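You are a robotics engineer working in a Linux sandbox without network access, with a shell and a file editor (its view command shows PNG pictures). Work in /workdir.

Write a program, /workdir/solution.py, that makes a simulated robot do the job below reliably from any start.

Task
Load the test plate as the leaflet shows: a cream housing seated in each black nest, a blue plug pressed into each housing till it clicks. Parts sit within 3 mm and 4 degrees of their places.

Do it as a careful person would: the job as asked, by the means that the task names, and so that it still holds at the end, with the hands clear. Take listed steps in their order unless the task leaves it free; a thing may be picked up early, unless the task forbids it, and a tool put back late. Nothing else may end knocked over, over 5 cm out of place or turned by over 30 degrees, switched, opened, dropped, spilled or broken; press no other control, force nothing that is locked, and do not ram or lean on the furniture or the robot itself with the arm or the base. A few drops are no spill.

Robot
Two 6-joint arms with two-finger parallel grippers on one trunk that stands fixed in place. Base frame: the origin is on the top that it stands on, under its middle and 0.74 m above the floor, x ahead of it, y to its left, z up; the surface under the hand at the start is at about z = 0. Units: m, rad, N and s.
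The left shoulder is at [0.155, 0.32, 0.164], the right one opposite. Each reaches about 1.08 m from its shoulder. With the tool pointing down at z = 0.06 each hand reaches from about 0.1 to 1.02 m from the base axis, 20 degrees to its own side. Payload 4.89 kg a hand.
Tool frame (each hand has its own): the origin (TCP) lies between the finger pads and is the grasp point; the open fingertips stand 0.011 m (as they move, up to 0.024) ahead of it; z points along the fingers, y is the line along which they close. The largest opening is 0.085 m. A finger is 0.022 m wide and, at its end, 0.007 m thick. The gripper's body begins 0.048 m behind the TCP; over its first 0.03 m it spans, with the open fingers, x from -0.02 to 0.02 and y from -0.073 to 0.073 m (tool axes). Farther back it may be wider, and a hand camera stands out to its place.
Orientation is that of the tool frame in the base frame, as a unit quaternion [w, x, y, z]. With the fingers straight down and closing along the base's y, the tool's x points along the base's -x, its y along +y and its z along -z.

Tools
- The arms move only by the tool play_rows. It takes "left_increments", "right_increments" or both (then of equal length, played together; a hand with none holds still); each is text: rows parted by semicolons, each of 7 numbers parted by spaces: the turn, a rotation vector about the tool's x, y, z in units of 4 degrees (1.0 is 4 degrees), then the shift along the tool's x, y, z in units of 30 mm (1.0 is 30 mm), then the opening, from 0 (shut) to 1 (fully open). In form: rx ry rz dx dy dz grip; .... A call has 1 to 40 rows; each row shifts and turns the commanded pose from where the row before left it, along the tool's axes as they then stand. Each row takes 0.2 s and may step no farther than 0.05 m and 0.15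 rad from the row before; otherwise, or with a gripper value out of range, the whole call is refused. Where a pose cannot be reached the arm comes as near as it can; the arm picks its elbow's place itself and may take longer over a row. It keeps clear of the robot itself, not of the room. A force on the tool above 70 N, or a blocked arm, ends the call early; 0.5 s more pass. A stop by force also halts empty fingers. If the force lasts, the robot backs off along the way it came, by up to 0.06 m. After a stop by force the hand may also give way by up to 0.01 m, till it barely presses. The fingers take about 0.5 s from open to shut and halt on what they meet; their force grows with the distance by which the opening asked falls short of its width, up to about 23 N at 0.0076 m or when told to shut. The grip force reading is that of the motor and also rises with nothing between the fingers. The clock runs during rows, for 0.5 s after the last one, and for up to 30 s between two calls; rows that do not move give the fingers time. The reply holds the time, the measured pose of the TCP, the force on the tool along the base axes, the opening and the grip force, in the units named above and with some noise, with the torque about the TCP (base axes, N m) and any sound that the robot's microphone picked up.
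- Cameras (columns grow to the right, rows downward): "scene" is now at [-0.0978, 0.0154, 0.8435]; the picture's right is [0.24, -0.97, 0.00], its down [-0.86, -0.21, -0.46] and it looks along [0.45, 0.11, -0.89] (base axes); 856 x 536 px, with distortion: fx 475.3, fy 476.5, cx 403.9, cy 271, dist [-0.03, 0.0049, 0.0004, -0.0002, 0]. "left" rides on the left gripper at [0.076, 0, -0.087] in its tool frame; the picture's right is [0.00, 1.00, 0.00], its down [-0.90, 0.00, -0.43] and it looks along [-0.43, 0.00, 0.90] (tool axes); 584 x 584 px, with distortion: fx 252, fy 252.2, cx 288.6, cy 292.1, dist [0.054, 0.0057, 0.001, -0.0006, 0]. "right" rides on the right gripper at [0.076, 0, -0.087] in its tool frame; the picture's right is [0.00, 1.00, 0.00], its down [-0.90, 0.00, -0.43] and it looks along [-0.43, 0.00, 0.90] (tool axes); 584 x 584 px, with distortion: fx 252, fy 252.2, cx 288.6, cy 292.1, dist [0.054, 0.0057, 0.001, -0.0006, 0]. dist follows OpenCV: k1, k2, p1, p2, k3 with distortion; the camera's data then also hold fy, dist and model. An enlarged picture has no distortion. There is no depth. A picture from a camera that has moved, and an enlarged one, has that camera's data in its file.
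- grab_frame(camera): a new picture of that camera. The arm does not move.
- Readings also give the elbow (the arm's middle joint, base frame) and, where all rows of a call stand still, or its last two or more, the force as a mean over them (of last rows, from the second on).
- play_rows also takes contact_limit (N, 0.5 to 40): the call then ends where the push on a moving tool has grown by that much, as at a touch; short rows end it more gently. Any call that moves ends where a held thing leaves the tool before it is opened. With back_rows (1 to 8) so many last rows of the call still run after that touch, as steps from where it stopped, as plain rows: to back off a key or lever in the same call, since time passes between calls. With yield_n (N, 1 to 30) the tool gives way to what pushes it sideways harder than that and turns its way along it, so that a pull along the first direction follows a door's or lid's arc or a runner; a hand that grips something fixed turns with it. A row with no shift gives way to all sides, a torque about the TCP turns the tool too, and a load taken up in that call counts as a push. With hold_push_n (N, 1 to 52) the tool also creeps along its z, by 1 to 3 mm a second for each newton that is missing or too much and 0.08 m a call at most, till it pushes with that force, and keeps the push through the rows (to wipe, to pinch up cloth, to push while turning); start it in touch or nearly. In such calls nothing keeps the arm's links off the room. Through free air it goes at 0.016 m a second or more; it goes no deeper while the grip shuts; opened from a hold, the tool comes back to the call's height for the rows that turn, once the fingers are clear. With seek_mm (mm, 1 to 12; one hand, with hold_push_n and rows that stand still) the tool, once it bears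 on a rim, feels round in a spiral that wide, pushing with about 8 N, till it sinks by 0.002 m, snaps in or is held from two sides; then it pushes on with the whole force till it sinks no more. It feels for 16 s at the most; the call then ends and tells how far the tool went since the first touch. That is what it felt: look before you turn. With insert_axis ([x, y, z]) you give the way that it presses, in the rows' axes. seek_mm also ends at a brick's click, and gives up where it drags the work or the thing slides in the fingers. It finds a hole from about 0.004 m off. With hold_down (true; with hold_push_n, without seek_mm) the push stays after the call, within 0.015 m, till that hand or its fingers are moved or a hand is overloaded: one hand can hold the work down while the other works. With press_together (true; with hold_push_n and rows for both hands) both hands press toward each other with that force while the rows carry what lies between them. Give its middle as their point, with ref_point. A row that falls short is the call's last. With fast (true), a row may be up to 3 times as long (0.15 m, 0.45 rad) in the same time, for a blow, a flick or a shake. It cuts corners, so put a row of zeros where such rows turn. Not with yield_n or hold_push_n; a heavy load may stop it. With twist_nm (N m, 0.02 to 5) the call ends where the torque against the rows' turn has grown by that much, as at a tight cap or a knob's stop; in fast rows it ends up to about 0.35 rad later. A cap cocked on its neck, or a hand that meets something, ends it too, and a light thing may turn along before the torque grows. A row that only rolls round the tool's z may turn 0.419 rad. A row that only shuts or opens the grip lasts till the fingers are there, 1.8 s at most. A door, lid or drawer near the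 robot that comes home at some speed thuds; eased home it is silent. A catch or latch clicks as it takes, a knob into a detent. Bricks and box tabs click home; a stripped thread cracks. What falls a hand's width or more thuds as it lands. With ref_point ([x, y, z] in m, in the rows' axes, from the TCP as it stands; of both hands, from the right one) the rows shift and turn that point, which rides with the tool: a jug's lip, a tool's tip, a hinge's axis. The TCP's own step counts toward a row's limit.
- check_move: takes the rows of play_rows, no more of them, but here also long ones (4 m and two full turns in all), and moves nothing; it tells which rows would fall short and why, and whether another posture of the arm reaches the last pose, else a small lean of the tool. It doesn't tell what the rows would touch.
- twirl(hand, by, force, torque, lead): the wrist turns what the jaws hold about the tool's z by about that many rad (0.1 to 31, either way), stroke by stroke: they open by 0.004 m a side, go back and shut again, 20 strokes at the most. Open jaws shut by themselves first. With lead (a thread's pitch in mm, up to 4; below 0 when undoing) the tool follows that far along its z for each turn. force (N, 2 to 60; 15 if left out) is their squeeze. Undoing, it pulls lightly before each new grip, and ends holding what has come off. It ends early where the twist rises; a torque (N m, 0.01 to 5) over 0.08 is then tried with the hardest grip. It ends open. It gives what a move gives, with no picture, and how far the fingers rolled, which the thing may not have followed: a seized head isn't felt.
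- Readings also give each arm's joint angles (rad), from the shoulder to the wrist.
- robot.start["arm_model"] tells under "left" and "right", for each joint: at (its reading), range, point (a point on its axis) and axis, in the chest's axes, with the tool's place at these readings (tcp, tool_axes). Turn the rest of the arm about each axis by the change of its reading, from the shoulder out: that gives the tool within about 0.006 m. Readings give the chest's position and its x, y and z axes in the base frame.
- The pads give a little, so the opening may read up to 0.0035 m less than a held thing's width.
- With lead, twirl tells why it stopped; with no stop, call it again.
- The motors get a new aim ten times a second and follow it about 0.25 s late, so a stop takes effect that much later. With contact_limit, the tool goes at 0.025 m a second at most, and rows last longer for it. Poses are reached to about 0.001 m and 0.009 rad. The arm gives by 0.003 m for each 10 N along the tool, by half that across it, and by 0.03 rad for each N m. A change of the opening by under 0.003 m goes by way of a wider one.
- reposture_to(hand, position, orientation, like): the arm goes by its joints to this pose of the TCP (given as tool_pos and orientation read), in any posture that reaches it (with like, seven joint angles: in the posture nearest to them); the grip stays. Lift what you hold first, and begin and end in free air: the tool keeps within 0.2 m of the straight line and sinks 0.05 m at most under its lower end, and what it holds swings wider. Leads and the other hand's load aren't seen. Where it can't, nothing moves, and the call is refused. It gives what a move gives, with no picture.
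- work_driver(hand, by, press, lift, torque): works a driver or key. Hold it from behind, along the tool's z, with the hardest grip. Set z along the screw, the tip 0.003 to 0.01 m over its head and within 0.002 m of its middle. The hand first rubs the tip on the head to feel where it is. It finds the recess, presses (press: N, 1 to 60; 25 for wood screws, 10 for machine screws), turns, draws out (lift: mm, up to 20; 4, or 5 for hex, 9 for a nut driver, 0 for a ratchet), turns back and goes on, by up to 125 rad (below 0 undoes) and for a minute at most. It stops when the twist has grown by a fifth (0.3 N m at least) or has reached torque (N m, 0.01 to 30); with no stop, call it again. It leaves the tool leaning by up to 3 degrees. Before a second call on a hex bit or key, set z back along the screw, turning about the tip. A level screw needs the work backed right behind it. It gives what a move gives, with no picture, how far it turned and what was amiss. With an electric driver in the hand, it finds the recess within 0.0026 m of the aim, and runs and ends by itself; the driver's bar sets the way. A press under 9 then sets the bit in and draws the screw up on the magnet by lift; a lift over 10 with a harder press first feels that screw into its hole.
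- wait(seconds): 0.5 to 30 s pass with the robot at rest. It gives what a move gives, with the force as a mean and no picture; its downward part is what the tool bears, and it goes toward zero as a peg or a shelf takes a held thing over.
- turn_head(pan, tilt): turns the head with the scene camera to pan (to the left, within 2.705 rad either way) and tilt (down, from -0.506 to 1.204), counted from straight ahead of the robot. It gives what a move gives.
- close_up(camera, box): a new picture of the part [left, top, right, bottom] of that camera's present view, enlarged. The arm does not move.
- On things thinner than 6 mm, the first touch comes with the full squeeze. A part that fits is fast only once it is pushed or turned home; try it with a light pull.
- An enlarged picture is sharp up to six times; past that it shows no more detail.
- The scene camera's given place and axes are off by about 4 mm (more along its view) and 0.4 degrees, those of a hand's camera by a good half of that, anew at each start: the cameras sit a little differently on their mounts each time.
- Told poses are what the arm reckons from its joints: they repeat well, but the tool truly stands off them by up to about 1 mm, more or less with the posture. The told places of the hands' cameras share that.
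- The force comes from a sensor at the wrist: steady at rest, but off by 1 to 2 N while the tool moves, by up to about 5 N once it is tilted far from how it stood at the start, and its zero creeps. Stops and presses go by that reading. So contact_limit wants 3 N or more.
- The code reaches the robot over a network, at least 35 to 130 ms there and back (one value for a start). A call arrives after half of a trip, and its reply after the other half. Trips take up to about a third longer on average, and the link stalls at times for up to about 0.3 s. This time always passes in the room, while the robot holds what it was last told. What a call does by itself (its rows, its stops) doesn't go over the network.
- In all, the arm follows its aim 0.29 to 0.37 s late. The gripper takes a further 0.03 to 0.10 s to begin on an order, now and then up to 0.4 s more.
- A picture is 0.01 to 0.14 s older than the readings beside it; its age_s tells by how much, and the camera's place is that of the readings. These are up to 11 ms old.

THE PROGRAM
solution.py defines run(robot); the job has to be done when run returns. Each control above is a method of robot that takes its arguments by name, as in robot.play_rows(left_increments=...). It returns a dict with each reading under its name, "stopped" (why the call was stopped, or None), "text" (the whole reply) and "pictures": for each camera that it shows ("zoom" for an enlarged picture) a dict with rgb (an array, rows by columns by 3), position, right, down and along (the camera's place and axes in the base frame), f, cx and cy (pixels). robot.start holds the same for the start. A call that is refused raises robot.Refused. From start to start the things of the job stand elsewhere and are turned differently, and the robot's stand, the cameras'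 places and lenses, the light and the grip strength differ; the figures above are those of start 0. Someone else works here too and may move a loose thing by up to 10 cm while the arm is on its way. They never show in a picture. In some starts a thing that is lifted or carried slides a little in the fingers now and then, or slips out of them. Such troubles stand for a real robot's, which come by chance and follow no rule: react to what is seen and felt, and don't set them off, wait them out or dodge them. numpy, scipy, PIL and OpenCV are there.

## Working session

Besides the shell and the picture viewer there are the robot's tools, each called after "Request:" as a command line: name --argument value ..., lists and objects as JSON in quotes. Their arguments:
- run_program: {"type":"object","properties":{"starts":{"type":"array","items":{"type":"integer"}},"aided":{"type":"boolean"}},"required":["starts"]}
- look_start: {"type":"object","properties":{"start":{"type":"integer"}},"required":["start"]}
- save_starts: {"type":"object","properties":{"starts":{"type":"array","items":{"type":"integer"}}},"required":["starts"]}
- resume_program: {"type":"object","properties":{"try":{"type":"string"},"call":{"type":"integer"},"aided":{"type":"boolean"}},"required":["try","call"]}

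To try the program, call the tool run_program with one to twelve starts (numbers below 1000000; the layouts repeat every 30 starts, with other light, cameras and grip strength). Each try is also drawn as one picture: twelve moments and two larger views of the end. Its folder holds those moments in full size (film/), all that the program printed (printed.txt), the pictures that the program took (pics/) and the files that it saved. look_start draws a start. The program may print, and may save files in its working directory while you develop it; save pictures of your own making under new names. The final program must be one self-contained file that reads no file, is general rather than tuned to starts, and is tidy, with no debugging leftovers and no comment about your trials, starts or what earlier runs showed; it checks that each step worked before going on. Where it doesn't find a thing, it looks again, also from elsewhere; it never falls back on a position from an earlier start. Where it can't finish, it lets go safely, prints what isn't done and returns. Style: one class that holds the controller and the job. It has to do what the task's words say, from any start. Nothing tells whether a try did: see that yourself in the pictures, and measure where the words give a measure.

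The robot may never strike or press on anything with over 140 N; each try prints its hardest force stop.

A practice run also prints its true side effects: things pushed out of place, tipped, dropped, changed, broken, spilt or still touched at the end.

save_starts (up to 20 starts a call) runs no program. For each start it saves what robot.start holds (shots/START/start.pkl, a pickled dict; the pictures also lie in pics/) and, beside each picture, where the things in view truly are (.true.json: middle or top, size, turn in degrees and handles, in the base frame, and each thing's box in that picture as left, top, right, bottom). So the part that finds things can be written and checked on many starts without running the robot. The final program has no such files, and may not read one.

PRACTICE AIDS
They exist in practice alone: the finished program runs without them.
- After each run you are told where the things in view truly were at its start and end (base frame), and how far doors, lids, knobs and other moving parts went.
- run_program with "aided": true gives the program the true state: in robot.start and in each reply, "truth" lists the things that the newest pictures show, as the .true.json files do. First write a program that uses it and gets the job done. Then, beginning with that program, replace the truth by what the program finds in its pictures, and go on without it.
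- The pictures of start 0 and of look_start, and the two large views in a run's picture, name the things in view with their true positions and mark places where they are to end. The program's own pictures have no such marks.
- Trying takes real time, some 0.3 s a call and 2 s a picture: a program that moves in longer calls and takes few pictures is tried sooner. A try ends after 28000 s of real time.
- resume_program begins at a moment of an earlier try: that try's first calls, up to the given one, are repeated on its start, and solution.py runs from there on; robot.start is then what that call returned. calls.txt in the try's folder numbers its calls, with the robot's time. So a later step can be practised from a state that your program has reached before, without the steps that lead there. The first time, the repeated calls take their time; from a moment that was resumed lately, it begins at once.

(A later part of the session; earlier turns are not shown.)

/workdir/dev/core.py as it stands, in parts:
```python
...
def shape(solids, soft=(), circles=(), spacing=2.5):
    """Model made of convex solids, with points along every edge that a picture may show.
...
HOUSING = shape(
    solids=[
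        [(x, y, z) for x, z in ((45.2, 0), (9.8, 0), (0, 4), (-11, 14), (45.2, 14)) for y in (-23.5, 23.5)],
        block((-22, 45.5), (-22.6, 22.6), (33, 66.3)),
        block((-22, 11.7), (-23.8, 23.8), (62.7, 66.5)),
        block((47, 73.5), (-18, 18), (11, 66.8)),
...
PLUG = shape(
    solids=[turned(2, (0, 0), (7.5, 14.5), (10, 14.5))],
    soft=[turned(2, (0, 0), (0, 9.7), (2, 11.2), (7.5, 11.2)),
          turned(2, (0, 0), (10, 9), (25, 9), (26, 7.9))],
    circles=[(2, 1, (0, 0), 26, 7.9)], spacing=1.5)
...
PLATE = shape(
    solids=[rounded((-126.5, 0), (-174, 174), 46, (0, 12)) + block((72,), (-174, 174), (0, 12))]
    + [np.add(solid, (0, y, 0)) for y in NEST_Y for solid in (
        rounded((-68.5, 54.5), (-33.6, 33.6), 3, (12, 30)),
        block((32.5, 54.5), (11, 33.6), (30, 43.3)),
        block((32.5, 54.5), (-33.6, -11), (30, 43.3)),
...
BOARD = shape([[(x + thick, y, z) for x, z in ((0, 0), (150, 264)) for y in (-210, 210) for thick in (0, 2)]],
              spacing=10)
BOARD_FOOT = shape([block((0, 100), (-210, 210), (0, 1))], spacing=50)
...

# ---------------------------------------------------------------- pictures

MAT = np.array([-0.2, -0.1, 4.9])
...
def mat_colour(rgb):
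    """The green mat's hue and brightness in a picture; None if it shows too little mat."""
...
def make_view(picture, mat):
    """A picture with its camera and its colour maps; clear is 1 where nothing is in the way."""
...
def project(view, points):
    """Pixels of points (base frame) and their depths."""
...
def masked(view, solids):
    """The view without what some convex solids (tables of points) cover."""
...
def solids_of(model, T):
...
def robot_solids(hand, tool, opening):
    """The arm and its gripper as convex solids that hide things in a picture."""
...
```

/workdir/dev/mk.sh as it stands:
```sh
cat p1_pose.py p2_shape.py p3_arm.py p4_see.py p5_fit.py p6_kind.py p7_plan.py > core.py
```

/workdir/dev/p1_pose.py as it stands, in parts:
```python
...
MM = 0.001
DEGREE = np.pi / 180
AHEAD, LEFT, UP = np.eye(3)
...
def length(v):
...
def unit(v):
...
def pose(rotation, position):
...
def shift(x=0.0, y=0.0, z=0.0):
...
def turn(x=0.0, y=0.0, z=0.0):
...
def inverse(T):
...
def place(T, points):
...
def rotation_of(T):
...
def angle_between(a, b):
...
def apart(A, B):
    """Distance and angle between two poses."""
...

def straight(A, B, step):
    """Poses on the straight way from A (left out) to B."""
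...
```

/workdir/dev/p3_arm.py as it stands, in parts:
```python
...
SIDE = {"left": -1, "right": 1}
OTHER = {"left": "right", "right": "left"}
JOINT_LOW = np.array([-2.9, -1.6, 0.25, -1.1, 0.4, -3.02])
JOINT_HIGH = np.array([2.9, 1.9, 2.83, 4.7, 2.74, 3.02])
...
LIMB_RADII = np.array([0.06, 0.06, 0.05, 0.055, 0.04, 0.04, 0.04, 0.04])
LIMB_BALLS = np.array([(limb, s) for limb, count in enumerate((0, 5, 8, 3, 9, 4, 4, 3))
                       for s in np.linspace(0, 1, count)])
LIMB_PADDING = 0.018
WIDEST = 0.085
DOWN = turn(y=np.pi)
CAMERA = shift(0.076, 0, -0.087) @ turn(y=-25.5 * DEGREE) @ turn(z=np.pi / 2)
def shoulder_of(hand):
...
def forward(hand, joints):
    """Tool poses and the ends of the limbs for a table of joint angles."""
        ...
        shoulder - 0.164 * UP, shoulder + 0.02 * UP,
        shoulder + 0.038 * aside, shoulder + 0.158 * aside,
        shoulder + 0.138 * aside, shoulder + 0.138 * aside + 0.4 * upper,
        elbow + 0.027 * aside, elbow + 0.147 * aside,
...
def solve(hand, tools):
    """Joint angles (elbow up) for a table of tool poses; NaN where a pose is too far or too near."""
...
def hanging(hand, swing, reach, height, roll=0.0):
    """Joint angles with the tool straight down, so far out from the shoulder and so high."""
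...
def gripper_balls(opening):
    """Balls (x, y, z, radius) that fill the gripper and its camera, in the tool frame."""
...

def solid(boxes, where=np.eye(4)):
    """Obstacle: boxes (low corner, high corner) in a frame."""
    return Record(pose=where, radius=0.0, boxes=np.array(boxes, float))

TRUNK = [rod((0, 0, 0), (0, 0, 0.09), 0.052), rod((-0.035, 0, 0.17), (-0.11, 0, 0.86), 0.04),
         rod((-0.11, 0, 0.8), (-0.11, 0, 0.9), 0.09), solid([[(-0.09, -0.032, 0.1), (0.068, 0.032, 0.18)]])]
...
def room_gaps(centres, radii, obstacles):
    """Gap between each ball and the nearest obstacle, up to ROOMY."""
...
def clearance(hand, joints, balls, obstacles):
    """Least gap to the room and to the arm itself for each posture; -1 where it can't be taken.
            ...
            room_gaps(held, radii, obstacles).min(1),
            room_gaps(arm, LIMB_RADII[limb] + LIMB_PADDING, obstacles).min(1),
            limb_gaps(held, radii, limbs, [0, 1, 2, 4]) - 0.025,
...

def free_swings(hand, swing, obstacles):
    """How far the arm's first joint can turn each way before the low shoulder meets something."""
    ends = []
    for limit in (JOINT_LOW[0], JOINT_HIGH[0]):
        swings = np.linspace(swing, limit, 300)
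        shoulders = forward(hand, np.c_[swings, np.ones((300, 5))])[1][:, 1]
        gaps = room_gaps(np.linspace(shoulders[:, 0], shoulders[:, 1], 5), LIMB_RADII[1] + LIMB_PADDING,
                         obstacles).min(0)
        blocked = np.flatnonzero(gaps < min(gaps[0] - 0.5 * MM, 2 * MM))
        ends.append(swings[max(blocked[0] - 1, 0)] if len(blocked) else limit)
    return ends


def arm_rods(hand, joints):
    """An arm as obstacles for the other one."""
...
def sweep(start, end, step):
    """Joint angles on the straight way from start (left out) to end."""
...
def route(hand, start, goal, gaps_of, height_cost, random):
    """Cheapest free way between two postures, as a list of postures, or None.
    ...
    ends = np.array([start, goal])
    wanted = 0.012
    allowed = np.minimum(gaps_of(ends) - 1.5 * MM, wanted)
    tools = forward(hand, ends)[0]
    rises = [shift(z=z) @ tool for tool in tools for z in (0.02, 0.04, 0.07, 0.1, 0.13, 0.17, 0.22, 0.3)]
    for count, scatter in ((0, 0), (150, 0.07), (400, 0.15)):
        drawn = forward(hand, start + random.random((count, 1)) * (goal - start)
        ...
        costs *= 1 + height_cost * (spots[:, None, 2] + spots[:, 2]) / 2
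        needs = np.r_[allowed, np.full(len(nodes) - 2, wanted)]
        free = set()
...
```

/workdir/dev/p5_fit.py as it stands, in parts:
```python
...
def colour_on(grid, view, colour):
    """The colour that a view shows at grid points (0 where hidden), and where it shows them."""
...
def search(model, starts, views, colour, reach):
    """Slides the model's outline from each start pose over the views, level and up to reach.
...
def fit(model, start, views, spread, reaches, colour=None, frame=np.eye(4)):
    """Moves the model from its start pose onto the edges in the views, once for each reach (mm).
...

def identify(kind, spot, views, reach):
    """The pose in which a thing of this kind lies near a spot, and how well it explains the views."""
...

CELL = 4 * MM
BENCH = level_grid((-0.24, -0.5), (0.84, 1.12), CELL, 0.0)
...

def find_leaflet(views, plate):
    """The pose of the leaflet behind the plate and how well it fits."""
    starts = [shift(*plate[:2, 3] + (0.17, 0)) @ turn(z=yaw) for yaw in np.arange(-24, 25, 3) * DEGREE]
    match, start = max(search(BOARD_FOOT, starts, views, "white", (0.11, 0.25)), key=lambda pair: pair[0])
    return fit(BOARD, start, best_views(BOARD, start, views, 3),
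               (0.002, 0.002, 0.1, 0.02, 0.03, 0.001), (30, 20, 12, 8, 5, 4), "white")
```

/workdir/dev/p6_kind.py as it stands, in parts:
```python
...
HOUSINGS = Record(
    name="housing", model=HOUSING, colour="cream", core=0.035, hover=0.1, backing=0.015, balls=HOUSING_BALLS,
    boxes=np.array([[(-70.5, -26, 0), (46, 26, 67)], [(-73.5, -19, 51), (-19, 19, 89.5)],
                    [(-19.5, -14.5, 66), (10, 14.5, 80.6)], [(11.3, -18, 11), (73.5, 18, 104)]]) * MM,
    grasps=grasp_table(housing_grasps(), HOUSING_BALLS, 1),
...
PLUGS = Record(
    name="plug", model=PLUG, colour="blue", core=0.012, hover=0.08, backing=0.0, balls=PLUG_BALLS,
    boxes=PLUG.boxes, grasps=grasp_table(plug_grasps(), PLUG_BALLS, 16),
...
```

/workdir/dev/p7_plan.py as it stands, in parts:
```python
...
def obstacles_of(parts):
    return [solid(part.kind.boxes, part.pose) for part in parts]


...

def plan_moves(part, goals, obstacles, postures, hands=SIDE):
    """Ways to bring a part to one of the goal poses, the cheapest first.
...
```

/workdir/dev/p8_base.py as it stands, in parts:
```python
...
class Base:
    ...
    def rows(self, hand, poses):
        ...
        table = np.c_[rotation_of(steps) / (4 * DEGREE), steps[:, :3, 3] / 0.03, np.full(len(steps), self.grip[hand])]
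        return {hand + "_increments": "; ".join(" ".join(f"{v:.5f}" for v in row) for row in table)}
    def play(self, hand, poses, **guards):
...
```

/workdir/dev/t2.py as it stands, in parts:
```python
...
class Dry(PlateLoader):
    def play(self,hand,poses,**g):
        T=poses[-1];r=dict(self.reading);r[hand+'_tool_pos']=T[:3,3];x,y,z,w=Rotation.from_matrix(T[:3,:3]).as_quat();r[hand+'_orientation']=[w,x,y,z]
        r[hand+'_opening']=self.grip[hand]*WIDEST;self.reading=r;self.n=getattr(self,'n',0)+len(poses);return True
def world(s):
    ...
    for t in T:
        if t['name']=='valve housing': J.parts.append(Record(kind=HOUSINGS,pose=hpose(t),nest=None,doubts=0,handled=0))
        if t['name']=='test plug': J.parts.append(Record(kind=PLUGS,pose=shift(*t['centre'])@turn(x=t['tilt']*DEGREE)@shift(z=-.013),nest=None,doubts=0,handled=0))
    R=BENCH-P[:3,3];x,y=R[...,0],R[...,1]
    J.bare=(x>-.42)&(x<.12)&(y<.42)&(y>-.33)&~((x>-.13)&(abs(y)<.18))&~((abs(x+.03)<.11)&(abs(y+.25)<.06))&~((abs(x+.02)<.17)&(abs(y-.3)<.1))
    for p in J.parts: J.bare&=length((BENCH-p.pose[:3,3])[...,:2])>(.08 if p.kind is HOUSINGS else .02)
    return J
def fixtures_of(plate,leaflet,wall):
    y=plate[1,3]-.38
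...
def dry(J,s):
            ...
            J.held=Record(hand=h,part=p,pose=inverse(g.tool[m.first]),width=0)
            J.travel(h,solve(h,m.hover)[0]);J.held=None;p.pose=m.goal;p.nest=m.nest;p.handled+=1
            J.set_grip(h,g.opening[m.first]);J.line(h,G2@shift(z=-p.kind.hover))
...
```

```bash
cd /workdir/dev; df -h /workdir | tail -1; python - <<'E'
s=open('p3_arm.py').read()
s=s.replace('''LIMB_BALLS = np.array([(limb, s) for limb, count in enumerate((0, 5, 8, 3, 9, 4, 4, 3))
                       for s in np.linspace(0, 1, count)])
LIMB_PADDING = 0.018
''','''LIMB_HULLS = np.array([0.075, 0.061, 0.081, 0.07, 0.06, 0.056, 0.056, 0.056])
LIMB_BALLS = np.array([(limb, s) for limb, count in enumerate((0, 4, 10, 3, 9, 4, 4, 3))
                       for s in np.linspace(0, 1, count)])
''')
s=s.replace("shoulder + 0.038 * aside, shoulder + 0.158 * aside,","shoulder + 0.038 * aside, shoulder + 0.15 * aside,")
s=s.replace("shoulder + 0.138 * aside, shoulder + 0.138 * aside + 0.4 * upper,","shoulder + 0.138 * aside - 0.009 * upper, shoulder + 0.138 * aside + 0.4 * upper,")
s=s.replace("room_gaps(arm, LIMB_RADII[limb] + LIMB_PADDING, obstacles).min(1),","2 * room_gaps(arm, LIMB_HULLS[limb], obstacles).min(1),")
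i=s.index('def free_swings');j=s.index('def arm_rods')
s=s[:i]+'''def free_swings(hand, swing, obstacles):
    """How far the arm's first joint can turn each way before the low end of the upper arm meets something."""
    ends = []
    for limit in (JOINT_LOW[0], JOINT_HIGH[0]):
        swings = np.linspace(swing, limit, 300)
        gaps = room_gaps(forward(hand, np.c_[swings, np.zeros((300, 5))])[1][:, 2, 0], LIMB_HULLS[2], obstacles)
        blocked = np.flatnonzero(gaps < min(gaps[0] - 0.2 * MM, 4 * MM))
        ends.append(swings[max(blocked[0] - 1, 0)] if len(blocked) else limit)
    return ends


'''+s[j:]
s=s.replace('''def solid(boxes, where=np.eye(4)):
    """Obstacle: boxes (low corner, high corner) in a frame."""
    return Record(pose=where, radius=0.0,''','''def solid(boxes, where=np.eye(4), margin=0.0):
    """Obstacle: boxes (low corner, high corner) in a frame."""
    return Record(pose=where, radius=margin,''')
s=s.replace('''    wanted = 0.012
    allowed = np.minimum(gaps_of(ends) - 1.5 * MM, wanted)
''','')
s=s.replace("for count, scatter in ((0, 0), (150, 0.07), (400, 0.15)):","for count, scatter, wanted in ((0, 0, 0.015), (150, 0.07, 0.015), (400, 0.1, 0.006), (600, 0.2, 0.006)):")
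s=s.replace("needs = np.r_[allowed, np.full","needs = np.r_[np.minimum(gaps_of(ends) - 2 * MM, wanted), np.full")
open('p3_arm.py','w').write(s)
s=open('p6_kind.py').read()
s=s.replace('''[(-19.5, -14.5, 66), (10, 14.5, 80.6)], [(11.3, -18, 11), (73.5, 18, 104)]]) * MM,''','''[(-19.5, -14.5, 66), (10, 14.5, 80.6)], [(11.3, -15, 66), (47, 15, 86)],
                    [(46, -18, 11), (73.5, 18, 67)], [(46, -13, 66), (73.5, 13, 93)],
                    [(38, 6, 85), (53, 12, 104.5)]]) * MM,''')
open('p6_kind.py','w').write(s)
s=open('p7_plan.py').read()
s=s.replace('''    return [solid(part.kind.boxes, part.pose) for part in parts]
''','''    return [solid(part.kind.boxes, part.pose, part.margin) for part in parts]


def new_part(kind, T, margin=0.0):
    """margin: how far off the pose may be; doubts: added to the cost of grasps that have failed."""
    return Record(kind=kind, pose=T, margin=margin, nest=None, handled=0, doubts=np.zeros(len(kind.grasps.cost)))


def fixtures_of(plate, leaflet, wall):
    """The plate, the leaflet, the wall, and the next work place to the right with its own leaflet."""
    border = plate[1, 3] - 0.38
    return [solid(PLATE.boxes, plate),
            solid([[(-0.004, -0.22, 0), (0.01, 0.22, 0.308)]], leaflet @ turn(y=np.arctan2(150, 264)), 0.004),
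            solid([[(wall, -2, 0), (2, 2, 2)], [(plate[0, 3] - 0.14, -2, 0), (2, border, 0.14)],
                   [(wall - 0.25, -2, 0), (2, border, 0.28)]])]
''')
s=s.replace('''def plan_moves(''','''def plan_look(point, obstacles, postures, random):
    """A posture from which a hand's camera sees a point from near, with a parking for the other arm."""
    target = np.array([0.04, 0, 0.22])
    sight = np.linspace(CAMERA[:3, 3], target, 12)[4:8]
    balls = np.vstack([gripper_balls(WIDEST), np.c_[sight, [0.01] * len(sight)]])
    eighths = np.arange(8) * np.pi / 4
    tools = np.array([shift(*point) @ turn(z=way) @ turn(y=lean) @ turn(z=roll) @ DOWN @ shift(*-target)
                      for lean in (0.1, 0.35, 0.65) for way in eighths for roll in eighths])
    looks = []
    for hand, other in OTHER.items():
        joints = solve(hand, tools)
        low, high = free_swings(hand, postures[hand][0], obstacles)
        joints[(joints[:, 0] < low) | (joints[:, 0] > high)] = np.nan
        costs = angle_between(tools[:, :3, 2], -UP) + 0.15 * length(joints - postures[hand])
        costs += 0.3 * random.random(len(costs))
        for parking in parkings(other, postures[other][0], obstacles):
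            free = np.flatnonzero(clearance(hand, joints, balls, obstacles + arm_rods(other, parking)) > 0.015)
            if len(free):
                best = free[costs[free].argmin()]
                looks.append(Record(hand=hand, cost=costs[best], postures={hand: joints[best], other: parking}))
                break
    return min(looks, key=lambda look: look.cost, default=None)


def plan_moves(''')
open('p7_plan.py','w').write(s)
s=open('p1_pose.py').read()
s=s.replace('''def straight(''','''def spun_like(T, other):
    """The pose with T's place and z axis that is turned least from the other pose."""
    about = np.cross(other[:3, 2], T[:3, 2])
    return pose((turn(*unit(about) * angle_between(other[:3, 2], T[:3, 2])) @ other)[:3, :3], T[:3, 3])


def straight(''')
open('p1_pose.py','w').write(s)
s=open('p5_fit.py').read()
i=s.index('def identify');j=s.index('CELL = 4')
s=s[:i]+'''def refit(kind, start, views, spread=(0.15, 0.15, 0.2, 0.02, 0.02, 0.008), frame=np.eye(4)):
    """The pose of a part that lies about at start, and how well it explains the views (0 to 1)."""
    T, agreement = fit(kind.model, start, best_views(kind.model, start, views, 1), spread, WIDE, kind.colour, frame)
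    return T, agreement * search(kind.model, [T], views, kind.colour, 2 * MM)[0][0]


def identify(kind, spot, views, reach):
    """The pose in which a part lies near a spot, whichever way up, and how well it explains the views."""
    model = kind.model
    starts = [shift(*spot[:2]) @ turn(z=yaw) @ rest for rest, yaws in kind.rests
              for yaw in np.arange(yaws) * 2 * np.pi / yaws]
    views = best_views(model, starts[0], views, 3)
    found = [(match * (1 if T[2, 2] > 0.9 else 0.85), T) for match, T in search(model, starts, views, kind.colour, reach)]
    found.sort(key=lambda pair: -pair[0])
    tried, results = [], [(starts[0], 0.0)]
    for match, start in found:
        if match < max(0.13, 0.6 * found[0][0]) or len(tried) == 8:
            break
        if all(apart(start, other)[1] > 0.6 for other in tried):
            tried.append(start)
            results.append(refit(kind, start, views))
    return max(results, key=lambda pair: pair[1] * (1 if pair[0][2, 2] > 0.9 else 0.85))


'''+s[j:]
i=s.index('def find_leaflet')
s=s[:i]+'''def find_leaflet(views, plate):
    """The pose of the leaflet behind the plate and how well it fits."""
    starts = [shift(*plate[:2, 3] + (0.17, 0)) @ turn(z=yaw) for yaw in np.arange(-24, 25, 3) * DEGREE]
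    _, start = max(search(BOARD_FOOT, starts, views, "white", (0.11, 0.25)), key=lambda pair: pair[0])
    views = best_views(BOARD, start, views, 4)
    return max((fit(BOARD, start @ shift(y=aside), views, (0.002, 0.002, 0.1, 0.02, 0.03, 0.001),
                    (30, 20, 12, 8, 5, 4), "white") for aside in np.arange(-3, 4) * 0.03), key=lambda pair: pair[1])


'''
open('p5_fit.py','w').write(s)
E
cat > p9_job.py <<'E'
# ---------------------------------------------------------------- the job

UNSEEN_ROOM = [solid([[(0.4, -2, 0), (2, 2, 0.28)], [(0.66, -2, 0), (2, 2, 2)]])]
TOUCH = 6
LEAST_WORTH = 0.18
GOOD_WORTH = 0.4


class PlateLoader:
    """Finds the plate and the parts, seats three housings and presses a plug into each."""

    def __init__(self, robot):
        self.robot, self.reading = robot, robot.start
        self.random = np.random.default_rng(0)
        self.grip = {hand: 1.0 for hand in SIDE}
        self.mats = {}
        self.fixtures = UNSEEN_ROOM
        self.scenery = []
        self.plate = self.bare = self.allowed = self.last_seen = None
        self.parts = []
        self.held = None

    # ------------------------------------------------------------ moving

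    def tool(self, hand):
        w, x, y, z = self.reading[hand + "_orientation"]
        return pose(Rotation.from_quat([x, y, z, w]).as_matrix(), self.reading[hand + "_tool_pos"])

    def joints(self, hand):
        return solve(hand, self.tool(hand))[0]

    def postures(self):
        return {hand: self.joints(hand) for hand in SIDE}

    def opening(self, hand):
        return self.reading[hand + "_opening"]

    def play(self, hand, poses, **guards):
        """Takes the tool through the poses. False if a touch that the guards ask for ends the move."""
        for first in range(0, len(poses), 39):
            stretch = np.array([self.tool(hand), *poses[first:first + 39], poses[:first + 39][-1]])
            steps = inverse(stretch[:-1]) @ stretch[1:]
            rows = np.c_[rotation_of(steps) / (4 * DEGREE), steps[:, :3, 3] / 0.03, [self.grip[hand]] * len(steps)]
            text = "; ".join(" ".join(f"{value:.5f}" for value in row) for row in rows)
            self.reading = self.robot.play_rows(**{hand + "_increments": text}, **guards)
            stopped = self.reading["stopped"]
            if self.held and self.is_lost():
                raise RuntimeError(f"the {self.held.part.kind.name} has slipped out")
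            if stopped and not (guards and "as was asked" in stopped):
                raise RuntimeError(stopped)
            if stopped:
                return False
        return True

    def is_lost(self):
        return (self.opening(self.held.hand) < self.held.width - 8 * MM
                or "left the tool" in (self.reading["stopped"] or ""))

    def line(self, hand, goal, step=0.02, **guards):
        return self.play(hand, straight(self.tool(hand), goal, step), **guards)

    def set_grip(self, hand, opening):
        if self.grip[hand] != opening / WIDEST:
            self.grip[hand] = opening / WIDEST
            self.play(hand, [self.tool(hand)])

    def room(self, without=None):
        """All that an arm must keep off, apart from the bench and the other arm."""
        parts = [part for part in self.parts if part is not without and not (self.held and part is self.held.part)]
        return TRUNK + self.fixtures + obstacles_of(parts)

    def travel(self, hand, goal):
        """Takes the arm to a posture by a free way; a part is carried low and gently."""
        balls = gripper_balls(self.opening(hand))
        loaded = self.held and self.held.hand == hand
        if loaded:
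            balls = np.vstack([balls, carried(self.held.part.kind.balls, self.held.pose)])
        obstacles = self.room() + [floor(0.025)] + arm_rods(OTHER[hand], self.joints(OTHER[hand]))
        way = route(hand, self.joints(hand), goal, lambda joints: clearance(hand, joints, balls, obstacles),
                    6 if loaded else -1, self.random)
        if way is None:
            raise RuntimeError(f"no free way for the {hand} arm")
        step, poses = 0.025 if loaded else 0.04, []
        for start, end in zip(way, way[1:]):
            fine = forward(hand, [start, *sweep(start, end, 0.004)])[0]
            distance, angle = apart(fine[:-1], fine[1:])
            run = np.cumsum(np.maximum(distance / step, angle / 0.13))
            marks = np.searchsorted(run, np.linspace(0, run[-1], int(run[-1]) + 2)[1:-1])
            poses += [*fine[marks + 1], fine[-1], fine[-1]]
        self.play(hand, poses)
        if apart(self.tool(hand), poses[-1])[0] > 0.015:
            raise RuntimeError(f"the {hand} arm fell short")

    def park(self, hand, posture):
        if np.abs(self.joints(hand) - posture).max() > 0.03:
            self.travel(hand, posture)

    def back_off(self, hand, distance):
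        """Draws the open hand back along its own axis, as far as it is free to."""
        poses = straight(self.tool(hand), self.tool(hand) @ shift(z=-distance), 0.015)
        gaps = clearance(hand, solve(hand, poses), gripper_balls(self.opening(hand)), TRUNK + self.fixtures)
        count = np.argmax(np.r_[gaps, -1] < min(gaps[0], 0) - MM)
        self.play(hand, poses[:count])

    # ------------------------------------------------------------ looking

    def view_of(self, camera, picture):
        view = make_view(picture, self.mats.get(camera, MAT))
        return masked(view, [part for hand in SIDE for part in robot_solids(hand, self.tool(hand), self.opening(hand))])

    def look(self, camera):
        picture = self.robot.grab_frame(camera=camera)["pictures"][camera]
        mat = mat_colour(picture["rgb"])
        if mat is not None:
            self.mats[camera] = mat
        return self.view_of(camera, picture)

    def zoom(self, camera, view, points):
        """An enlarged view of some points in the camera's present view."""
        pixels, _ = project(view, points)
        box = np.clip([pixels.min(0) - 12, pixels.max(0) + 12], 0, view.clear.shape[::-1])
        return self.view_of(camera, self.robot.close_up(camera=camera, box=box.astype(int).ravel().tolist())["pictures"]["zoom"])

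    def look_at(self, point):
        """A list with the view of a point from near, or an empty one where no camera gets there."""
        look = plan_look(point, self.room() + [floor(0.06)], self.postures(), self.random)
        if look is None:
            return []
        self.park(OTHER[look.hand], look.postures[OTHER[look.hand]])
        self.set_grip(look.hand, WIDEST)
        self.travel(look.hand, look.postures[look.hand])
        return [self.look(look.hand)]

    def clear_for(self, view, part):
        """The view without the other parts of the same kind, and without all that stands before the part."""
        distance = length(place(part.pose, part.kind.model.middle) - view.eye)
        solids = [(points, other.kind is part.kind) for other in self.parts if other is not part
                  for points in solids_of(other.kind.model, other.pose)]
        solids += [(points, False) for points in self.scenery]
        return masked(view, [points for points, alike in solids
                             if alike or length(points.mean(0) - view.eye) < distance - 0.015])

    def look_round(self):
        """First views of the bench. The left shoulder keeps still: it is low enough to hit a housing."""
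        for hand in SIDE:
            self.line(hand, shift(z=max(0.4 - self.tool(hand)[2, 3], 0)) @ self.tool(hand), 0.04)
        self.travel("right", hanging("right", 0, 0.3, 0.62))
        swing, views = self.joints("left")[0], []
        for hand, posture in (("left", hanging("left", swing, 0.4, 0.42, 2.9)),
                              ("left", hanging("left", swing, 0.27, 0.62, -QUARTER))):
            self.travel(hand, posture)
            views.append(self.look(hand))
        views.append(self.look("scene"))
        self.travel("left", hanging("left", swing, 0.27, 0.62))
        for T in (shift(0.4, 0, 0.42) @ turn(z=2.6), shift(0.27, 0.1, 0.33)):
            self.travel("right", solve("right", T @ DOWN)[0])
            views.append(self.look("right"))
        return views

    def map_bench(self, views):
        """Finds the plate, the leaflet and the bare mat. True if the plate shows clearly."""
        self.plate, agreement = find_plate(views)
        leaflet, _ = find_leaflet(views, self.plate)
        mat = np.max([colour_on(BENCH, view, "mat")[0] for view in views], 0) > 0.8
        mat = ndimage.binary_opening(mat, np.ones((3, 3))) & (BENCH[..., 1] > self.plate[1, 3] - 0.42)
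        if not mat.any():
            return False
        low, high = np.percentile(BENCH[mat], [0.2, 99.8], axis=0)
        self.allowed = ((BENCH > low - 0.01) & (BENCH < high + 0.01)).all(2)
        self.bare = mat & (BENCH[..., 1] > self.plate[1, 3] - 0.34)
        self.fixtures = fixtures_of(self.plate, leaflet, max(high[0] - 0.02, self.plate[0, 3] + 0.3))
        self.scenery = solids_of(BOARD, leaflet) + solids_of(PLATE, self.plate)[4::4]
        self.last_seen = self.plate[:3, 3]
        return agreement > 0.4

    def missing(self):
        return [kind for kind in (HOUSINGS, PLUGS) if sum(part.kind is kind for part in self.parts) < 3]

    def find_parts(self, views):
        """Adds the parts that the views show and that aren't known yet."""
        for kind in self.missing():
            size, tried = length(kind.model.size), []
            for _ in range(8):
                known = [part for part in self.parts if part.kind is kind]
                rest = [masked(view, self.scenery + [points for part in known for points in solids_of(kind.model, part.pose)])
                        for view in views]
                spots = [spot for spot in likely_spots(kind, rest, self.allowed)
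                         if all(length(spot - other) > 0.03 for other in tried)]
                if len(known) == 3 or not spots:
                    break
                tried.append(spots[0])
                T, worth = identify(kind, spots[0], rest, size / 4)
                balls = carried(kind.balls, T)
                if worth > LEAST_WORTH and room_gaps(balls[:, :3], 0.3 * balls[:, 3], obstacles_of(known)).min() > 0:
                    self.parts.append(new_part(kind, T, 6 * MM))

    def survey(self):
        views = self.look_round()
        self.map_bench(views)
        self.find_parts(views)
        for _ in range(3):
            views += self.look_at(place(self.plate, (0.03, 0, 0.03)))
            if self.map_bench(views):
                return
        raise RuntimeError("the plate can't be made out")

    def search_parts(self):
        """Looks over the bench, outward from where a part was last seen, till all six are known."""
        spots = [self.plate[:3, 3] + (x, y, 0.02) for x in (-0.27, -0.05, 0.14) for y in (-0.3, -0.1, 0.1, 0.3)]
        spots = [self.last_seen * (1, 1, 0), *sorted(spots, key=lambda spot: length(spot - self.last_seen))]
        views = []
        for spot in spots:
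            if not self.missing():
                break
            views = views[-2:] + self.look_at(spot)
            if views:
                self.find_parts(views)

    def lose(self, part):
        self.parts = [other for other in self.parts if other is not part]
        self.last_seen = part.pose[:3, 3]

    def find_again(self, part, view):
        """Measures a part anew from near; it may have been moved or may have toppled."""
        kind, clear = part.kind, self.clear_for(view, part)
        T, worth = refit(kind, part.pose, [clear])
        for reach in (length(kind.model.size) / 4, 0.11):
            if worth < GOOD_WORTH:
                T, worth = max((T, worth), identify(kind, place(part.pose, kind.model.middle), [clear], reach),
                               key=lambda pair: pair[1])
        if worth < LEAST_WORTH:
            self.lose(part)
            raise RuntimeError(f"the {kind.name} isn't where it was")
        if angle_between(T[:3, 2], UP) < kind.wobble:
            T = spun_like(shift(*T[:3, 3]), T)
        part.pose, part.margin = spun_like(T, part.pose) if kind is PLUGS else T, MM

    # ------------------------------------------------------------ choosing

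    def loose(self, kind=None):
        return [part for part in self.parts if part.nest is None and (kind is None or part.kind is kind)]

    def home(self, kind, nest):
        return next((part for part in self.parts if part.kind is kind and part.nest == nest), None)

    def open_places(self):
        """The places still to fill, in the leaflet's order: (kind of part, nest)."""
        return [(kind, nest) for kind in (HOUSINGS, PLUGS) for nest in range(3) if not self.home(kind, nest)]

    def place_of(self, kind, nest):
        return self.plate @ SEATS[nest] @ (PORT if kind is PLUGS else np.eye(4))

    def moves_now(self, part, goals, hands=SIDE):
        return plan_moves(part, goals, self.room(part), self.postures(), hands)

    def moves_later(self, part, nests):
        """Ways to bring a part to its next place once some more nests are loaded."""
        waiting = [self.place_of(kind, nest) for kind, nest in self.open_places()
                   if kind is part.kind and not (kind is HOUSINGS and nest in nests)]
        done = [other for other in self.parts if other.nest is not None]
        done += [new_part(HOUSINGS, self.place_of(HOUSINGS, nest)) for nest in nests]
        postures = self.postures()
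        for hand, nest in itertools.product(SIDE, nests):
            over = solve(hand, shift(z=0.1) @ self.place_of(HOUSINGS, nest) @ DOWN)[0]
            postures[hand] = postures[hand] if np.isnan(over).any() else over
        return plan_moves(part, waiting[:1] if part.kind is HOUSINGS else waiting[-1:],
                          TRUNK + self.fixtures + obstacles_of(done), postures)

    def free_stands(self, part, stand, headings):
        """Poses on bare mat, clear of all things and of the low shoulders, the nearest to the plate first."""
        spare = ndimage.distance_transform_edt(self.bare) * CELL
        spots = BENCH[::5, ::5][spare[::5, ::5] > 0.03]
        spots = spots[np.min([length((spots - shoulder_of(hand))[:, :2]) for hand in SIDE], 0) > 0.29]
        room, poses = self.room(part), []
        for spot in spots[np.argsort(length(spots - self.plate[:3, 3]))]:
            for yaw in np.arange(headings) * 2 * np.pi / headings:
                T = shift(*spot) @ turn(z=yaw) @ stand
                balls = carried(part.kind.balls, T)
                cells = (balls[:, 1::-1] - BENCH[0, 0, 1::-1]).T / CELL
                if (all(length(T[:3, 3] - other[:3, 3]) > 0.07 or apart(T, other)[1] > 0.1 for other in poses)
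                        and (ndimage.map_coordinates(spare, cells, order=0) > balls[:, 3] + 0.008).all()
                        and room_gaps(balls[:, :3], balls[:, 3], room).min() > 0.025):
                    poses.append(T)
        return poses[:60]

    def plan_setting_down(self, part):
        """A move that stands a part where it can be taken at any time, or at least stands it better."""
        nests = [nest for kind, nest in self.open_places() if kind is HOUSINGS]
        nests = nests if part.kind is PLUGS else nests[:-1]
        for number, (stand, headings) in enumerate(part.kind.stands):
            if number and any(angle_between(part.pose[2, :3], T[2, :3]) < 0.4 for T, _ in part.kind.stands[:number + 1]):
                break
            for move in self.moves_now(part, self.free_stands(part, stand, headings))[:25]:
                if number or any(later.cost < 3 for later in self.moves_later(new_part(part.kind, move.goal), nests)):
                    return Record(**vars(move), nest=None)
        return None

    def choose_move(self):
        """The next move: the next place is filled unless that would shut another part in."""
        kind, nest = self.open_places()[0]
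        options = [self.moves_now(part, [self.place_of(kind, nest)]) for part in self.loose(kind)]
        best, awkward = None, self.loose(kind) + (self.loose(PLUGS) if kind is HOUSINGS else [])
        for move in sorted((moves[0] for moves in options if moves), key=lambda move: move.cost):
            shut_in = [part for part in self.loose() if kind is HOUSINGS and part is not move.part
                       and not any(later.cost < 3.6 for later in self.moves_later(part, [nest]))]
            if best is None or len(shut_in) < len(awkward):
                best, awkward = Record(**vars(move), nest=nest), shut_in
            if not shut_in:
                break
        for part in sorted(awkward, key=lambda part: part.handled):
            move = self.plan_setting_down(part) if part.handled < 3 else None
            if move:
                return move
        return best

    # ------------------------------------------------------------ handling

    def approach(self, move):
        """Brings the open hand over the part and measures it; gives the move for where it truly lies."""
        part, hand, grasps = move.part, move.hand, move.part.kind.grasps
        for _ in range(4):
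            self.park(OTHER[hand], move.postures[OTHER[hand]])
            self.set_grip(hand, grasps.opening[move.first])
            self.travel(hand, solve(hand, part.pose @ grasps.tool[move.first] @ shift(z=-part.kind.hover))[0])
            self.find_again(part, self.look(hand))
            moves = self.moves_now(part, [move.goal], [hand])
            if not moves:
                break
            move = Record(**moves[0].__dict__, nest=move.nest)
            hover = part.pose @ grasps.tool[move.first] @ shift(z=-part.kind.hover)
            distance, angle = apart(self.tool(hand), hover)
            if distance < 0.02 and angle < 0.2 and np.abs(self.joints(OTHER[hand]) - move.postures[OTHER[hand]]).max() < 0.03:
                self.set_grip(hand, grasps.opening[move.first])
                self.line(hand, hover)
                return move
        raise RuntimeError(f"the {part.kind.name} can't be taken as planned")

    def pick(self, move):
        part, hand, grasps = move.part, move.hand, move.part.kind.grasps
        grasp = part.pose @ grasps.tool[move.first]
        part.doubts[move.first] += 0.4
        if not self.line(hand, grasp, 0.01, contact_limit=TOUCH):
            if apart(self.tool(hand), grasp)[0] > 5 * MM:
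                raise RuntimeError(f"the hand met something over the {part.kind.name}")
            self.line(hand, self.tool(hand) @ shift(z=-2 * MM))
        self.set_grip(hand, 0)
        if abs(self.opening(hand) + MM - grasps.width[move.first]) > 0.07 * grasps.width[move.first] + 2 * MM:
            raise RuntimeError(f"the {part.kind.name} isn't held as it should be")
        self.held = Record(hand=hand, part=part, pose=inverse(grasps.tool[move.second]), width=self.opening(hand),
                           opening=grasps.opening[move.first], origin=self.tool(hand), lift=move.lift)
        self.play(hand, straight(self.tool(hand), shift(z=0.025) @ grasp, 0.01)
                  + straight(shift(z=0.025) @ grasp, move.lift, 0.015))

    def measure_held(self, view):
        """Measures how the part sits in the fingers; it can slide and tip between the pads."""
        held, tool = self.held, self.tool(self.held.hand)
        held.part.pose = tool @ held.pose
        T, worth = refit(held.part.kind, held.part.pose, [self.clear_for(view, held.part)],
                         (0.02, 0.2, 0.02, 0.01, 0.002, 0.01), tool)
        if worth < LEAST_WORTH:
            raise RuntimeError(f"the {held.part.kind.name} can't be made out in the hand")
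        held.part.pose = spun_like(T, held.part.pose) if held.part.kind is PLUGS else T
        held.pose = inverse(tool) @ held.part.pose

    def measure_plate(self, view):
        """The plate as this view shows it, so that the camera's small error is the same for part and nest."""
        view = masked(view, [points for part in self.parts for points in solids_of(part.kind.model, part.pose)])
        T, agreement = fit(PLATE, self.plate, [view], (0.005, 0.005, 0.02, 0.005, 0.005, 0.003), (6, 4, 3, 2, 2, 1.5))
        if agreement < 0.3:
            raise RuntimeError("the plate can't be made out")
        return T

    def bring(self, T, step, **guards):
        """Moves the held part straight to a pose."""
        return self.line(self.held.hand, T @ inverse(self.held.pose), step, **guards)

    def height_over(self, T):
        return (self.tool(self.held.hand) @ self.held.pose)[2, 3] - T[2, 3]

    def seat_housing(self, nest, view):
        self.measure_held(view)
        seat = self.measure_plate(view) @ SEATS[nest]
        self.bring(shift(z=0.04) @ seat @ shift(x=6 * MM), 0.01, contact_limit=TOUCH)
        for x, y in ((0.5, 0), (2, 0), (0.5, 1.5), (0.5, -1.5), (-0.7, 0)):
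            aim = seat @ shift(x * MM, y * MM)
            self.bring(shift(z=0.016) @ aim @ shift(x=1.5 * MM), 0.008, contact_limit=TOUCH)
            self.bring(shift(z=-5 * MM) @ aim, 0.003, contact_limit=TOUCH)
            if self.height_over(seat) < 2 * MM:
                return
            self.bring(shift(z=0.016) @ aim @ shift(x=1.5 * MM), 0.008)
        raise RuntimeError("the housing doesn't go into its nest")

    def press_plug(self, nest, view):
        hand, plug, housing = self.held.hand, self.held.part, self.home(HOUSINGS, nest)
        plug.pose = self.tool(hand) @ self.held.pose
        self.check_seat(housing, view)
        points = np.vstack([place(T, 1.5 * PLUG.points) for T in (plug.pose, housing.pose @ PORT)])
        close = self.zoom(hand, view, points)
        self.measure_held(close)
        housing.pose, _ = fit(HOUSING, housing.pose, [self.clear_for(close, housing)],
                              (0.003, 0.003, 0.003, 0.002, 0.002, 0.0003), (2, 1.5, 1, 1))
        port = spun_like(housing.pose @ PORT, plug.pose)
        self.bring(shift(z=0.03) @ port, 0.01, contact_limit=TOUCH)
        self.bring(shift(z=0.012) @ port, 0.005, contact_limit=TOUCH)
        self.bring(shift(z=-8 * MM) @ port, 0.002, contact_limit=16)
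        if "snap" not in self.reading["text"]:
            axis = (self.tool(hand)[:3, :3].T @ -port[:3, 2]).round(4).tolist()
            self.play(hand, [self.tool(hand)] * 8, hold_push_n=20, seek_mm=4, insert_axis=axis)
        if "snap" not in self.reading["text"]:
            self.line(hand, shift(z=0.03) @ self.tool(hand))
            raise RuntimeError("the plug hasn't clicked")

    def check_seat(self, housing, view):
        """Measures a housing against the plate in the same view; one that is off counts as loose again."""
        nest, housing.nest = housing.nest, None
        self.find_again(housing, view)
        distance, angle = apart(housing.pose, self.measure_plate(view) @ SEATS[nest])
        if distance > 2.5 * MM or angle > 3 * DEGREE:
            raise RuntimeError("a housing isn't seated")
        housing.nest = nest

    def let_go(self):
        held, self.held = self.held, None
        held.part.pose, held.part.margin = self.tool(held.hand) @ held.pose, MM
        held.part.handled += 1
        self.set_grip(held.hand, held.opening)
        self.back_off(held.hand, held.part.kind.hover)

    def put(self, move):
        part, hand = move.part, move.hand
        self.travel(hand, solve(hand, move.hover)[0])
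        view = self.look(hand)
        if move.nest is None:
            self.measure_held(view)
            goal = spun_like(move.goal, part.pose) if part.kind is PLUGS else move.goal
            self.bring(shift(z=0.012) @ goal, 0.01, contact_limit=TOUCH)
            self.bring(shift(z=-6 * MM) @ goal, 0.003, contact_limit=4)
        elif part.kind is HOUSINGS:
            self.seat_housing(move.nest, view)
        else:
            self.press_plug(move.nest, view)
        self.let_go()
        part.nest, part.doubts = move.nest, 0 * part.doubts
        if move.nest is None:
            self.find_again(part, self.look(hand))
        elif part.kind is HOUSINGS:
            self.check_seat(part, self.look(hand))

    def recover(self, hand):
        """After a setback: a part still held goes back to where it was, and the hand comes clear."""
        if self.held and not self.is_lost():
            self.travel(hand, solve(hand, self.held.lift)[0])
            self.line(hand, shift(z=0.025) @ self.held.origin)
            self.line(hand, shift(z=-3 * MM) @ self.held.origin, 0.004, contact_limit=4)
            self.let_go()
            return
        if self.held:
            self.held.part.pose = self.tool(hand) @ self.held.pose
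            self.lose(self.held.part)
            self.held = None
        self.set_grip(hand, min(max(self.opening(hand) + 0.025, self.grip[hand] * WIDEST), WIDEST))
        if self.tool(hand)[2, 3] < 0.2:
            self.back_off(hand, 0.2 - self.tool(hand)[2, 3])

    def work(self):
        self.survey()
        for _ in range(24):
            if not self.open_places():
                break
            move = None
            try:
                self.search_parts()
                move = self.choose_move()
                if move is None:
                    break
                move = self.approach(move)
                self.pick(move)
                self.put(move)
            except RuntimeError as setback:
                print("setback:", setback)
                if move:
                    self.recover(move.hand)
        for hand in SIDE:
            self.park(hand, parkings(hand, self.joints(hand)[0], self.room())[0])
        for kind, nest in self.open_places():
            print(f"not done: no {kind.name} in nest {nest + 1}")


def run(robot):
    PlateLoader(robot).work()
E
python - <<'E'
s=open('/workdir/dev/p6_kind.py').read()
s=s.replace('backing=0.015, balls','backing=0.015, wobble=0.0,\n    balls').replace('backing=0.0, balls','backing=0.0, wobble=6 * DEGREE,\n    balls')
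open('/workdir/dev/p6_kind.py','w').write(s)
s=open('/workdir/dev/t2.py').read()
i=s.index('def fixtures_of');j=s.index('def dry')
s=s[:i]+s[j:]
s=s.replace("Record(kind=HOUSINGS,pose=hpose(t),nest=None,doubts=0,handled=0)","new_part(HOUSINGS,hpose(t),.006)").replace("Record(kind=PLUGS,pose=shift(*t['centre'])@turn(x=t['tilt']*DEGREE)@shift(z=-.013),nest=None,doubts=0,handled=0)","new_part(PLUGS,shift(*t['centre'])@turn(x=t['tilt']*DEGREE)@shift(z=-.013),.006)")
s=s.replace("(x<.12)","(x<.38)").replace("~((x>-.13)&(abs(y)<.18))","~((x>-.13)&(x<.075)&(abs(y)<.18))&~((BENCH[...,0]>L[0,3])&(abs(BENCH[...,1]-L[1,3])<.22))").replace("p.handled+=1","p.handled+=1;p.margin=.001")
open('/workdir/dev/t2.py','w').write(s)
E
sh mk.sh; export OMP_NUM_THREADS=1; (python t2.py 0 1 2 3 4 5 6 7 8 9 10 11 12 13 14 > a.log 2>&1 &  python t2.py 15 16 17 18 19 20 21 22 23 24 25 26 27 28 29 > b.log 2>&1; wait); cat a.log b.log
```

```text
/dev/vda        252G  2.1G   80G   3% /
0 Rh(104,216)>0:0/0.8 Lh(489,418)>1:7/0.7 Rh(307,367)>2:0/0.6 Rp(361,-152)>0:11/1.3 Lp(103,20)>1:22/1.9 Lp(158,-5)>2:11/1.9 356 25
1 Lh(412,411)>0:0/0.5 Rh(179,219)>1:0/0.8 Rh(218,420)>2:15/1.5 Rp(138,-71)>0:11/1.4 Lp(187,-180)>1:11/1.4 Lp(544,-173)>2:11/1.4 279 11
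2 Lh(127,666)>0:6/0.7 Lh(284,797)>1:0/1.1 Lh(381,798)>2:0/0.6 Lp(456,344)>0:11/1.4 Lp(218,363)>1:33/3.6 NONE 206 16
3 Rh(162,237)>0:0/0.7 Lh(461,368)>1:0/1.1 Lh(364,364)>2:0/0.5 Lp(422,-217)>0:10/1.4 Lp(497,-21)>1:11/1.4 Lp(482,97)>2:11/1.4 275 13
4 Lh(229,657)>(120, 120):0/1.2 Lh(44,686)>0:21/1.2 Lh(326,648)>1:0/0.9 Lh(120,120)>2:0/0.6 Lp(396,245)>0:22/2.0 Rp(133,260)>1:11/1.6 NONE 296 37
5 Lh(419,701)>0:0/1.1 Lh(226,683)>1:0/1.2 Lh(322,692)>2:0/0.7 Lp(513,161)>0:11/1.4 Lp(301,103)>1:11/1.6 Rp(204,369)>2:11/1.8 326 31
6 Rh(175,552)>(40, 120):49/4.3 Lh(221,727)>0:0/0.6 Lh(415,729)>1:0/0.6 Lh(40,120)>2:0/0.9 Lp(489,234)>0:11/1.5 Lp(441,337)>1:16/1.9 Rp(145,258)>2:11/1.5 408 17
7 Rh(135,212)>0:0/0.7 Lh(380,432)>1:0/1.2 Rh(284,426)>2:0/0.6 Rp(401,-128)>0:11/1.4 Lp(190,-93)>1:11/1.4 Lp(162,62)>2:11/1.5 341 22
8 Rh(186,279)>0:5/0.7 Lh(432,417)>1:0/1.1 Rh(335,417)>2:0/0.6 Rp(310,-130)>0:11/1.3 Rp(141,84)>1:11/1.4 Rp(480,125)>2:11/1.4 282 17
9 Rh(359,408)>0:0/1.1 Rh(456,411)>1:15/1.0 Lh(123,260)>2:15/1.4 Rp(443,81)>0:11/1.6 Rp(213,10)>1:11/1.9 Lp(244,-69)>2:11/1.9 343 17
10 Rh(185,328)>0:6/1.1 Lh(452,421)>1:0/1.1 Lh(355,419)>2:0/0.6 Lp(332,-132)>0:11/1.3 Lp(125,-117)>1:11/1.4 Rp(77,56)>2:33/2.3 303 16
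11 Lh(166,596)>0:15/2.0 Lh(342,727)>1:0/1.1 Lh(439,729)>2:0/0.5 Lp(200,135)>0:11/1.4 Lp(169,287)>1:22/1.9 Rp(43,304)>2:22/2.1 303 19
12 Rh(181,176)>0:0/0.6 Lh(439,437)>1:0/1.1 Lh(342,440)>2:0/0.6 Lp(479,-2)>0:11/1.4 Lp(191,-103)>1:11/1.4 Lp(208,68)>2:11/1.7 274 15
13 Rh(389,366)>0:0/1.1 Rh(482,341)>1:0/0.7 Rh(137,278)>2:19/2.0 Rp(163,-122)>0:11/1.4 Lp(148,-195)>1:11/1.4 Lp(489,-88)>2:11/1.3 277 14
14 Lh(92,661)>(-60, 140):0/1.5 Lh(188,650)>0:15/1.1 Lh(-60,140)>1:0/1.0 Rp(79,198)>(120, 120):0/0.8 Lp(417,320)>(420, 120):22/1.5 Lp(447,53)>(60, 120):0/0.7 Rp(120,120)>(120, 120):0/0.6 Lp(420,120)>(420, 120):0/0.6 Lp(60,120)>(60, 120):0/0.8 Rp(120,120)>(120, 120):0/0.6 Lp(420,120)>(420, 120):0/0.6 Lp(60,120)>(60, 120):0/0.8 NONE 533 40
15 Lh(160,643)>0:15/1.0 Lh(534,706)>1:0/0.9 Lp(71,201)>(-60, 140):11/1.1 Rp(91,134)>(120, 80):0/0.6 Lp(431,165)>(420, 100):0/0.6 Lp(-60,140)>(480, 120):0/0.7 Lp(120,80)>(120, 80):0/0.5 Lp(420,100)>(420, 100):0/0.5 Lp(480,120)>(480, 120):0/0.5 Lp(120,80)>(120, 80):0/0.5 Lp(420,100)>(420, 100):0/0.5 NONE 370 24
16 Rh(193,290)>0:0/0.6 Lh(445,474)>1:0/1.1 Lh(348,467)>2:0/0.6 Lp(371,-108)>0:11/1.3 Lp(123,41)>1:11/1.4 Lp(471,213)>2:11/1.5 296 14
17 Lh(163,633)>0:6/0.9 Rp(212,419)>(180, 140):11/1.2 Lh(348,714)>1:0/1.3 Lh(444,722)>2:0/0.5 Lp(180,140)>0:11/1.4 Lp(454,393)>1:22/1.9 Rp(99,246)>2:11/1.7 368 24
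18 Rh(153,168)>0:0/0.6 Lh(453,412)>1:0/1.1 Lh(356,414)>2:0/0.6 Lp(195,-51)>0:11/1.4 Lp(147,-127)>1:11/1.4 Lp(108,2)>2:22/1.7 283 13
19 Lh(208,702)>0:0/1.0 Lh(305,700)>1:0/1.1 Lh(402,698)>2:0/0.5 Lp(492,230)>0:11/1.4 Lp(330,228)>1:0/1.6 Rp(208,270)>2:11/1.9 290 26
20 Rh(168,226)>0:11/0.9 Lh(404,379)>1:0/1.1 Lh(480,173)>(600, 400):30/1.9 Lh(600,400)>(600, 400):0/0.4 Rh(307,379)>(160, 60):0/0.4 Lh(600,400)>(600, 400):0/0.4 Lh(160,60)>(160, 60):0/0.3 Lh(160,60)>2:0/0.5 Rp(385,-175)>0:11/1.4 Lp(245,-157)>1:11/1.4 Lp(463,-115)>2:2/1.4 534 49
21 Lh(429,404)>0:0/1.1 Rh(332,401)>1:0/0.6 Lh(477,207)>2:30/2.5 Rp(481,-15)>0:11/1.4 Rp(231,-188)>1:11/1.4 Lp(102,15)>2:22/1.8 367 19
22 Lh(108,637)>(-20, 140):15/2.0 Lh(203,652)>0:15/1.7 Lh(299,667)>1:0/1.0 Lh(-20,140)>2:0/0.7 Lp(121,139)>0:22/1.7 Rp(116,261)>1:11/1.6 Lp(405,392)>2:22/1.9 380 47
23 Rh(130,186)>0:0/0.7 Lh(387,418)>1:0/1.0 Rh(290,425)>2:0/0.6 Lp(482,-174)>0:11/1.4 Lp(446,42)>1:11/1.5 Lp(74,-50)>2:33/2.3 350 21
24 Rh(83,148)>0:0/0.7 Lh(436,352)>1:0/1.2 Rh(340,360)>2:0/0.6 Rp(171,-63)>0:11/1.4 Rp(482,-150)>1:11/1.4 Lp(127,-2)>2:11/1.5 307 14
25 Lh(109,650)>0:6/0.8 Lh(305,717)>1:0/1.2 Lh(401,706)>2:0/0.5 Lp(448,401)>0:11/1.7 Lp(196,260)>1:11/2.0 Rp(161,338)>2:11/1.8 266 18
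26 Rh(200,240)>0:0/0.7 Rh(256,420)>1:0/1.1 Rh(353,420)>2:0/0.6 Rp(140,70)>0:11/1.4 Lp(507,-147)>1:11/1.4 Lp(441,50)>2:16/1.7 258 12
27 Rh(192,217)>0:0/0.7 Lh(461,423)>1:0/1.2 Lh(365,414)>2:0/0.5 Lp(345,-169)>0:11/1.3 Lp(324,-96)>1:5/1.4 Lp(98,-88)>2:11/1.4 267 16
28 Lh(66,724)>0:6/0.6 Lh(254,796)>1:0/1.0 Lp(200,410)>(540, 860):22/2.0 Lh(351,793)>2:0/0.6 Lp(540,860)>0:11/1.4 Lp(476,518)>1:11/1.7 Lp(449,380)>2:11/1.8 287 18
29 Lh(138,805)>0:6/0.5 Lh(327,815)>1:0/1.0 Lh(424,807)>2:0/0.6 Lp(441,491)>0:16/1.8 Lp(148,518)>1:33/2.7 NONE 196 9
```

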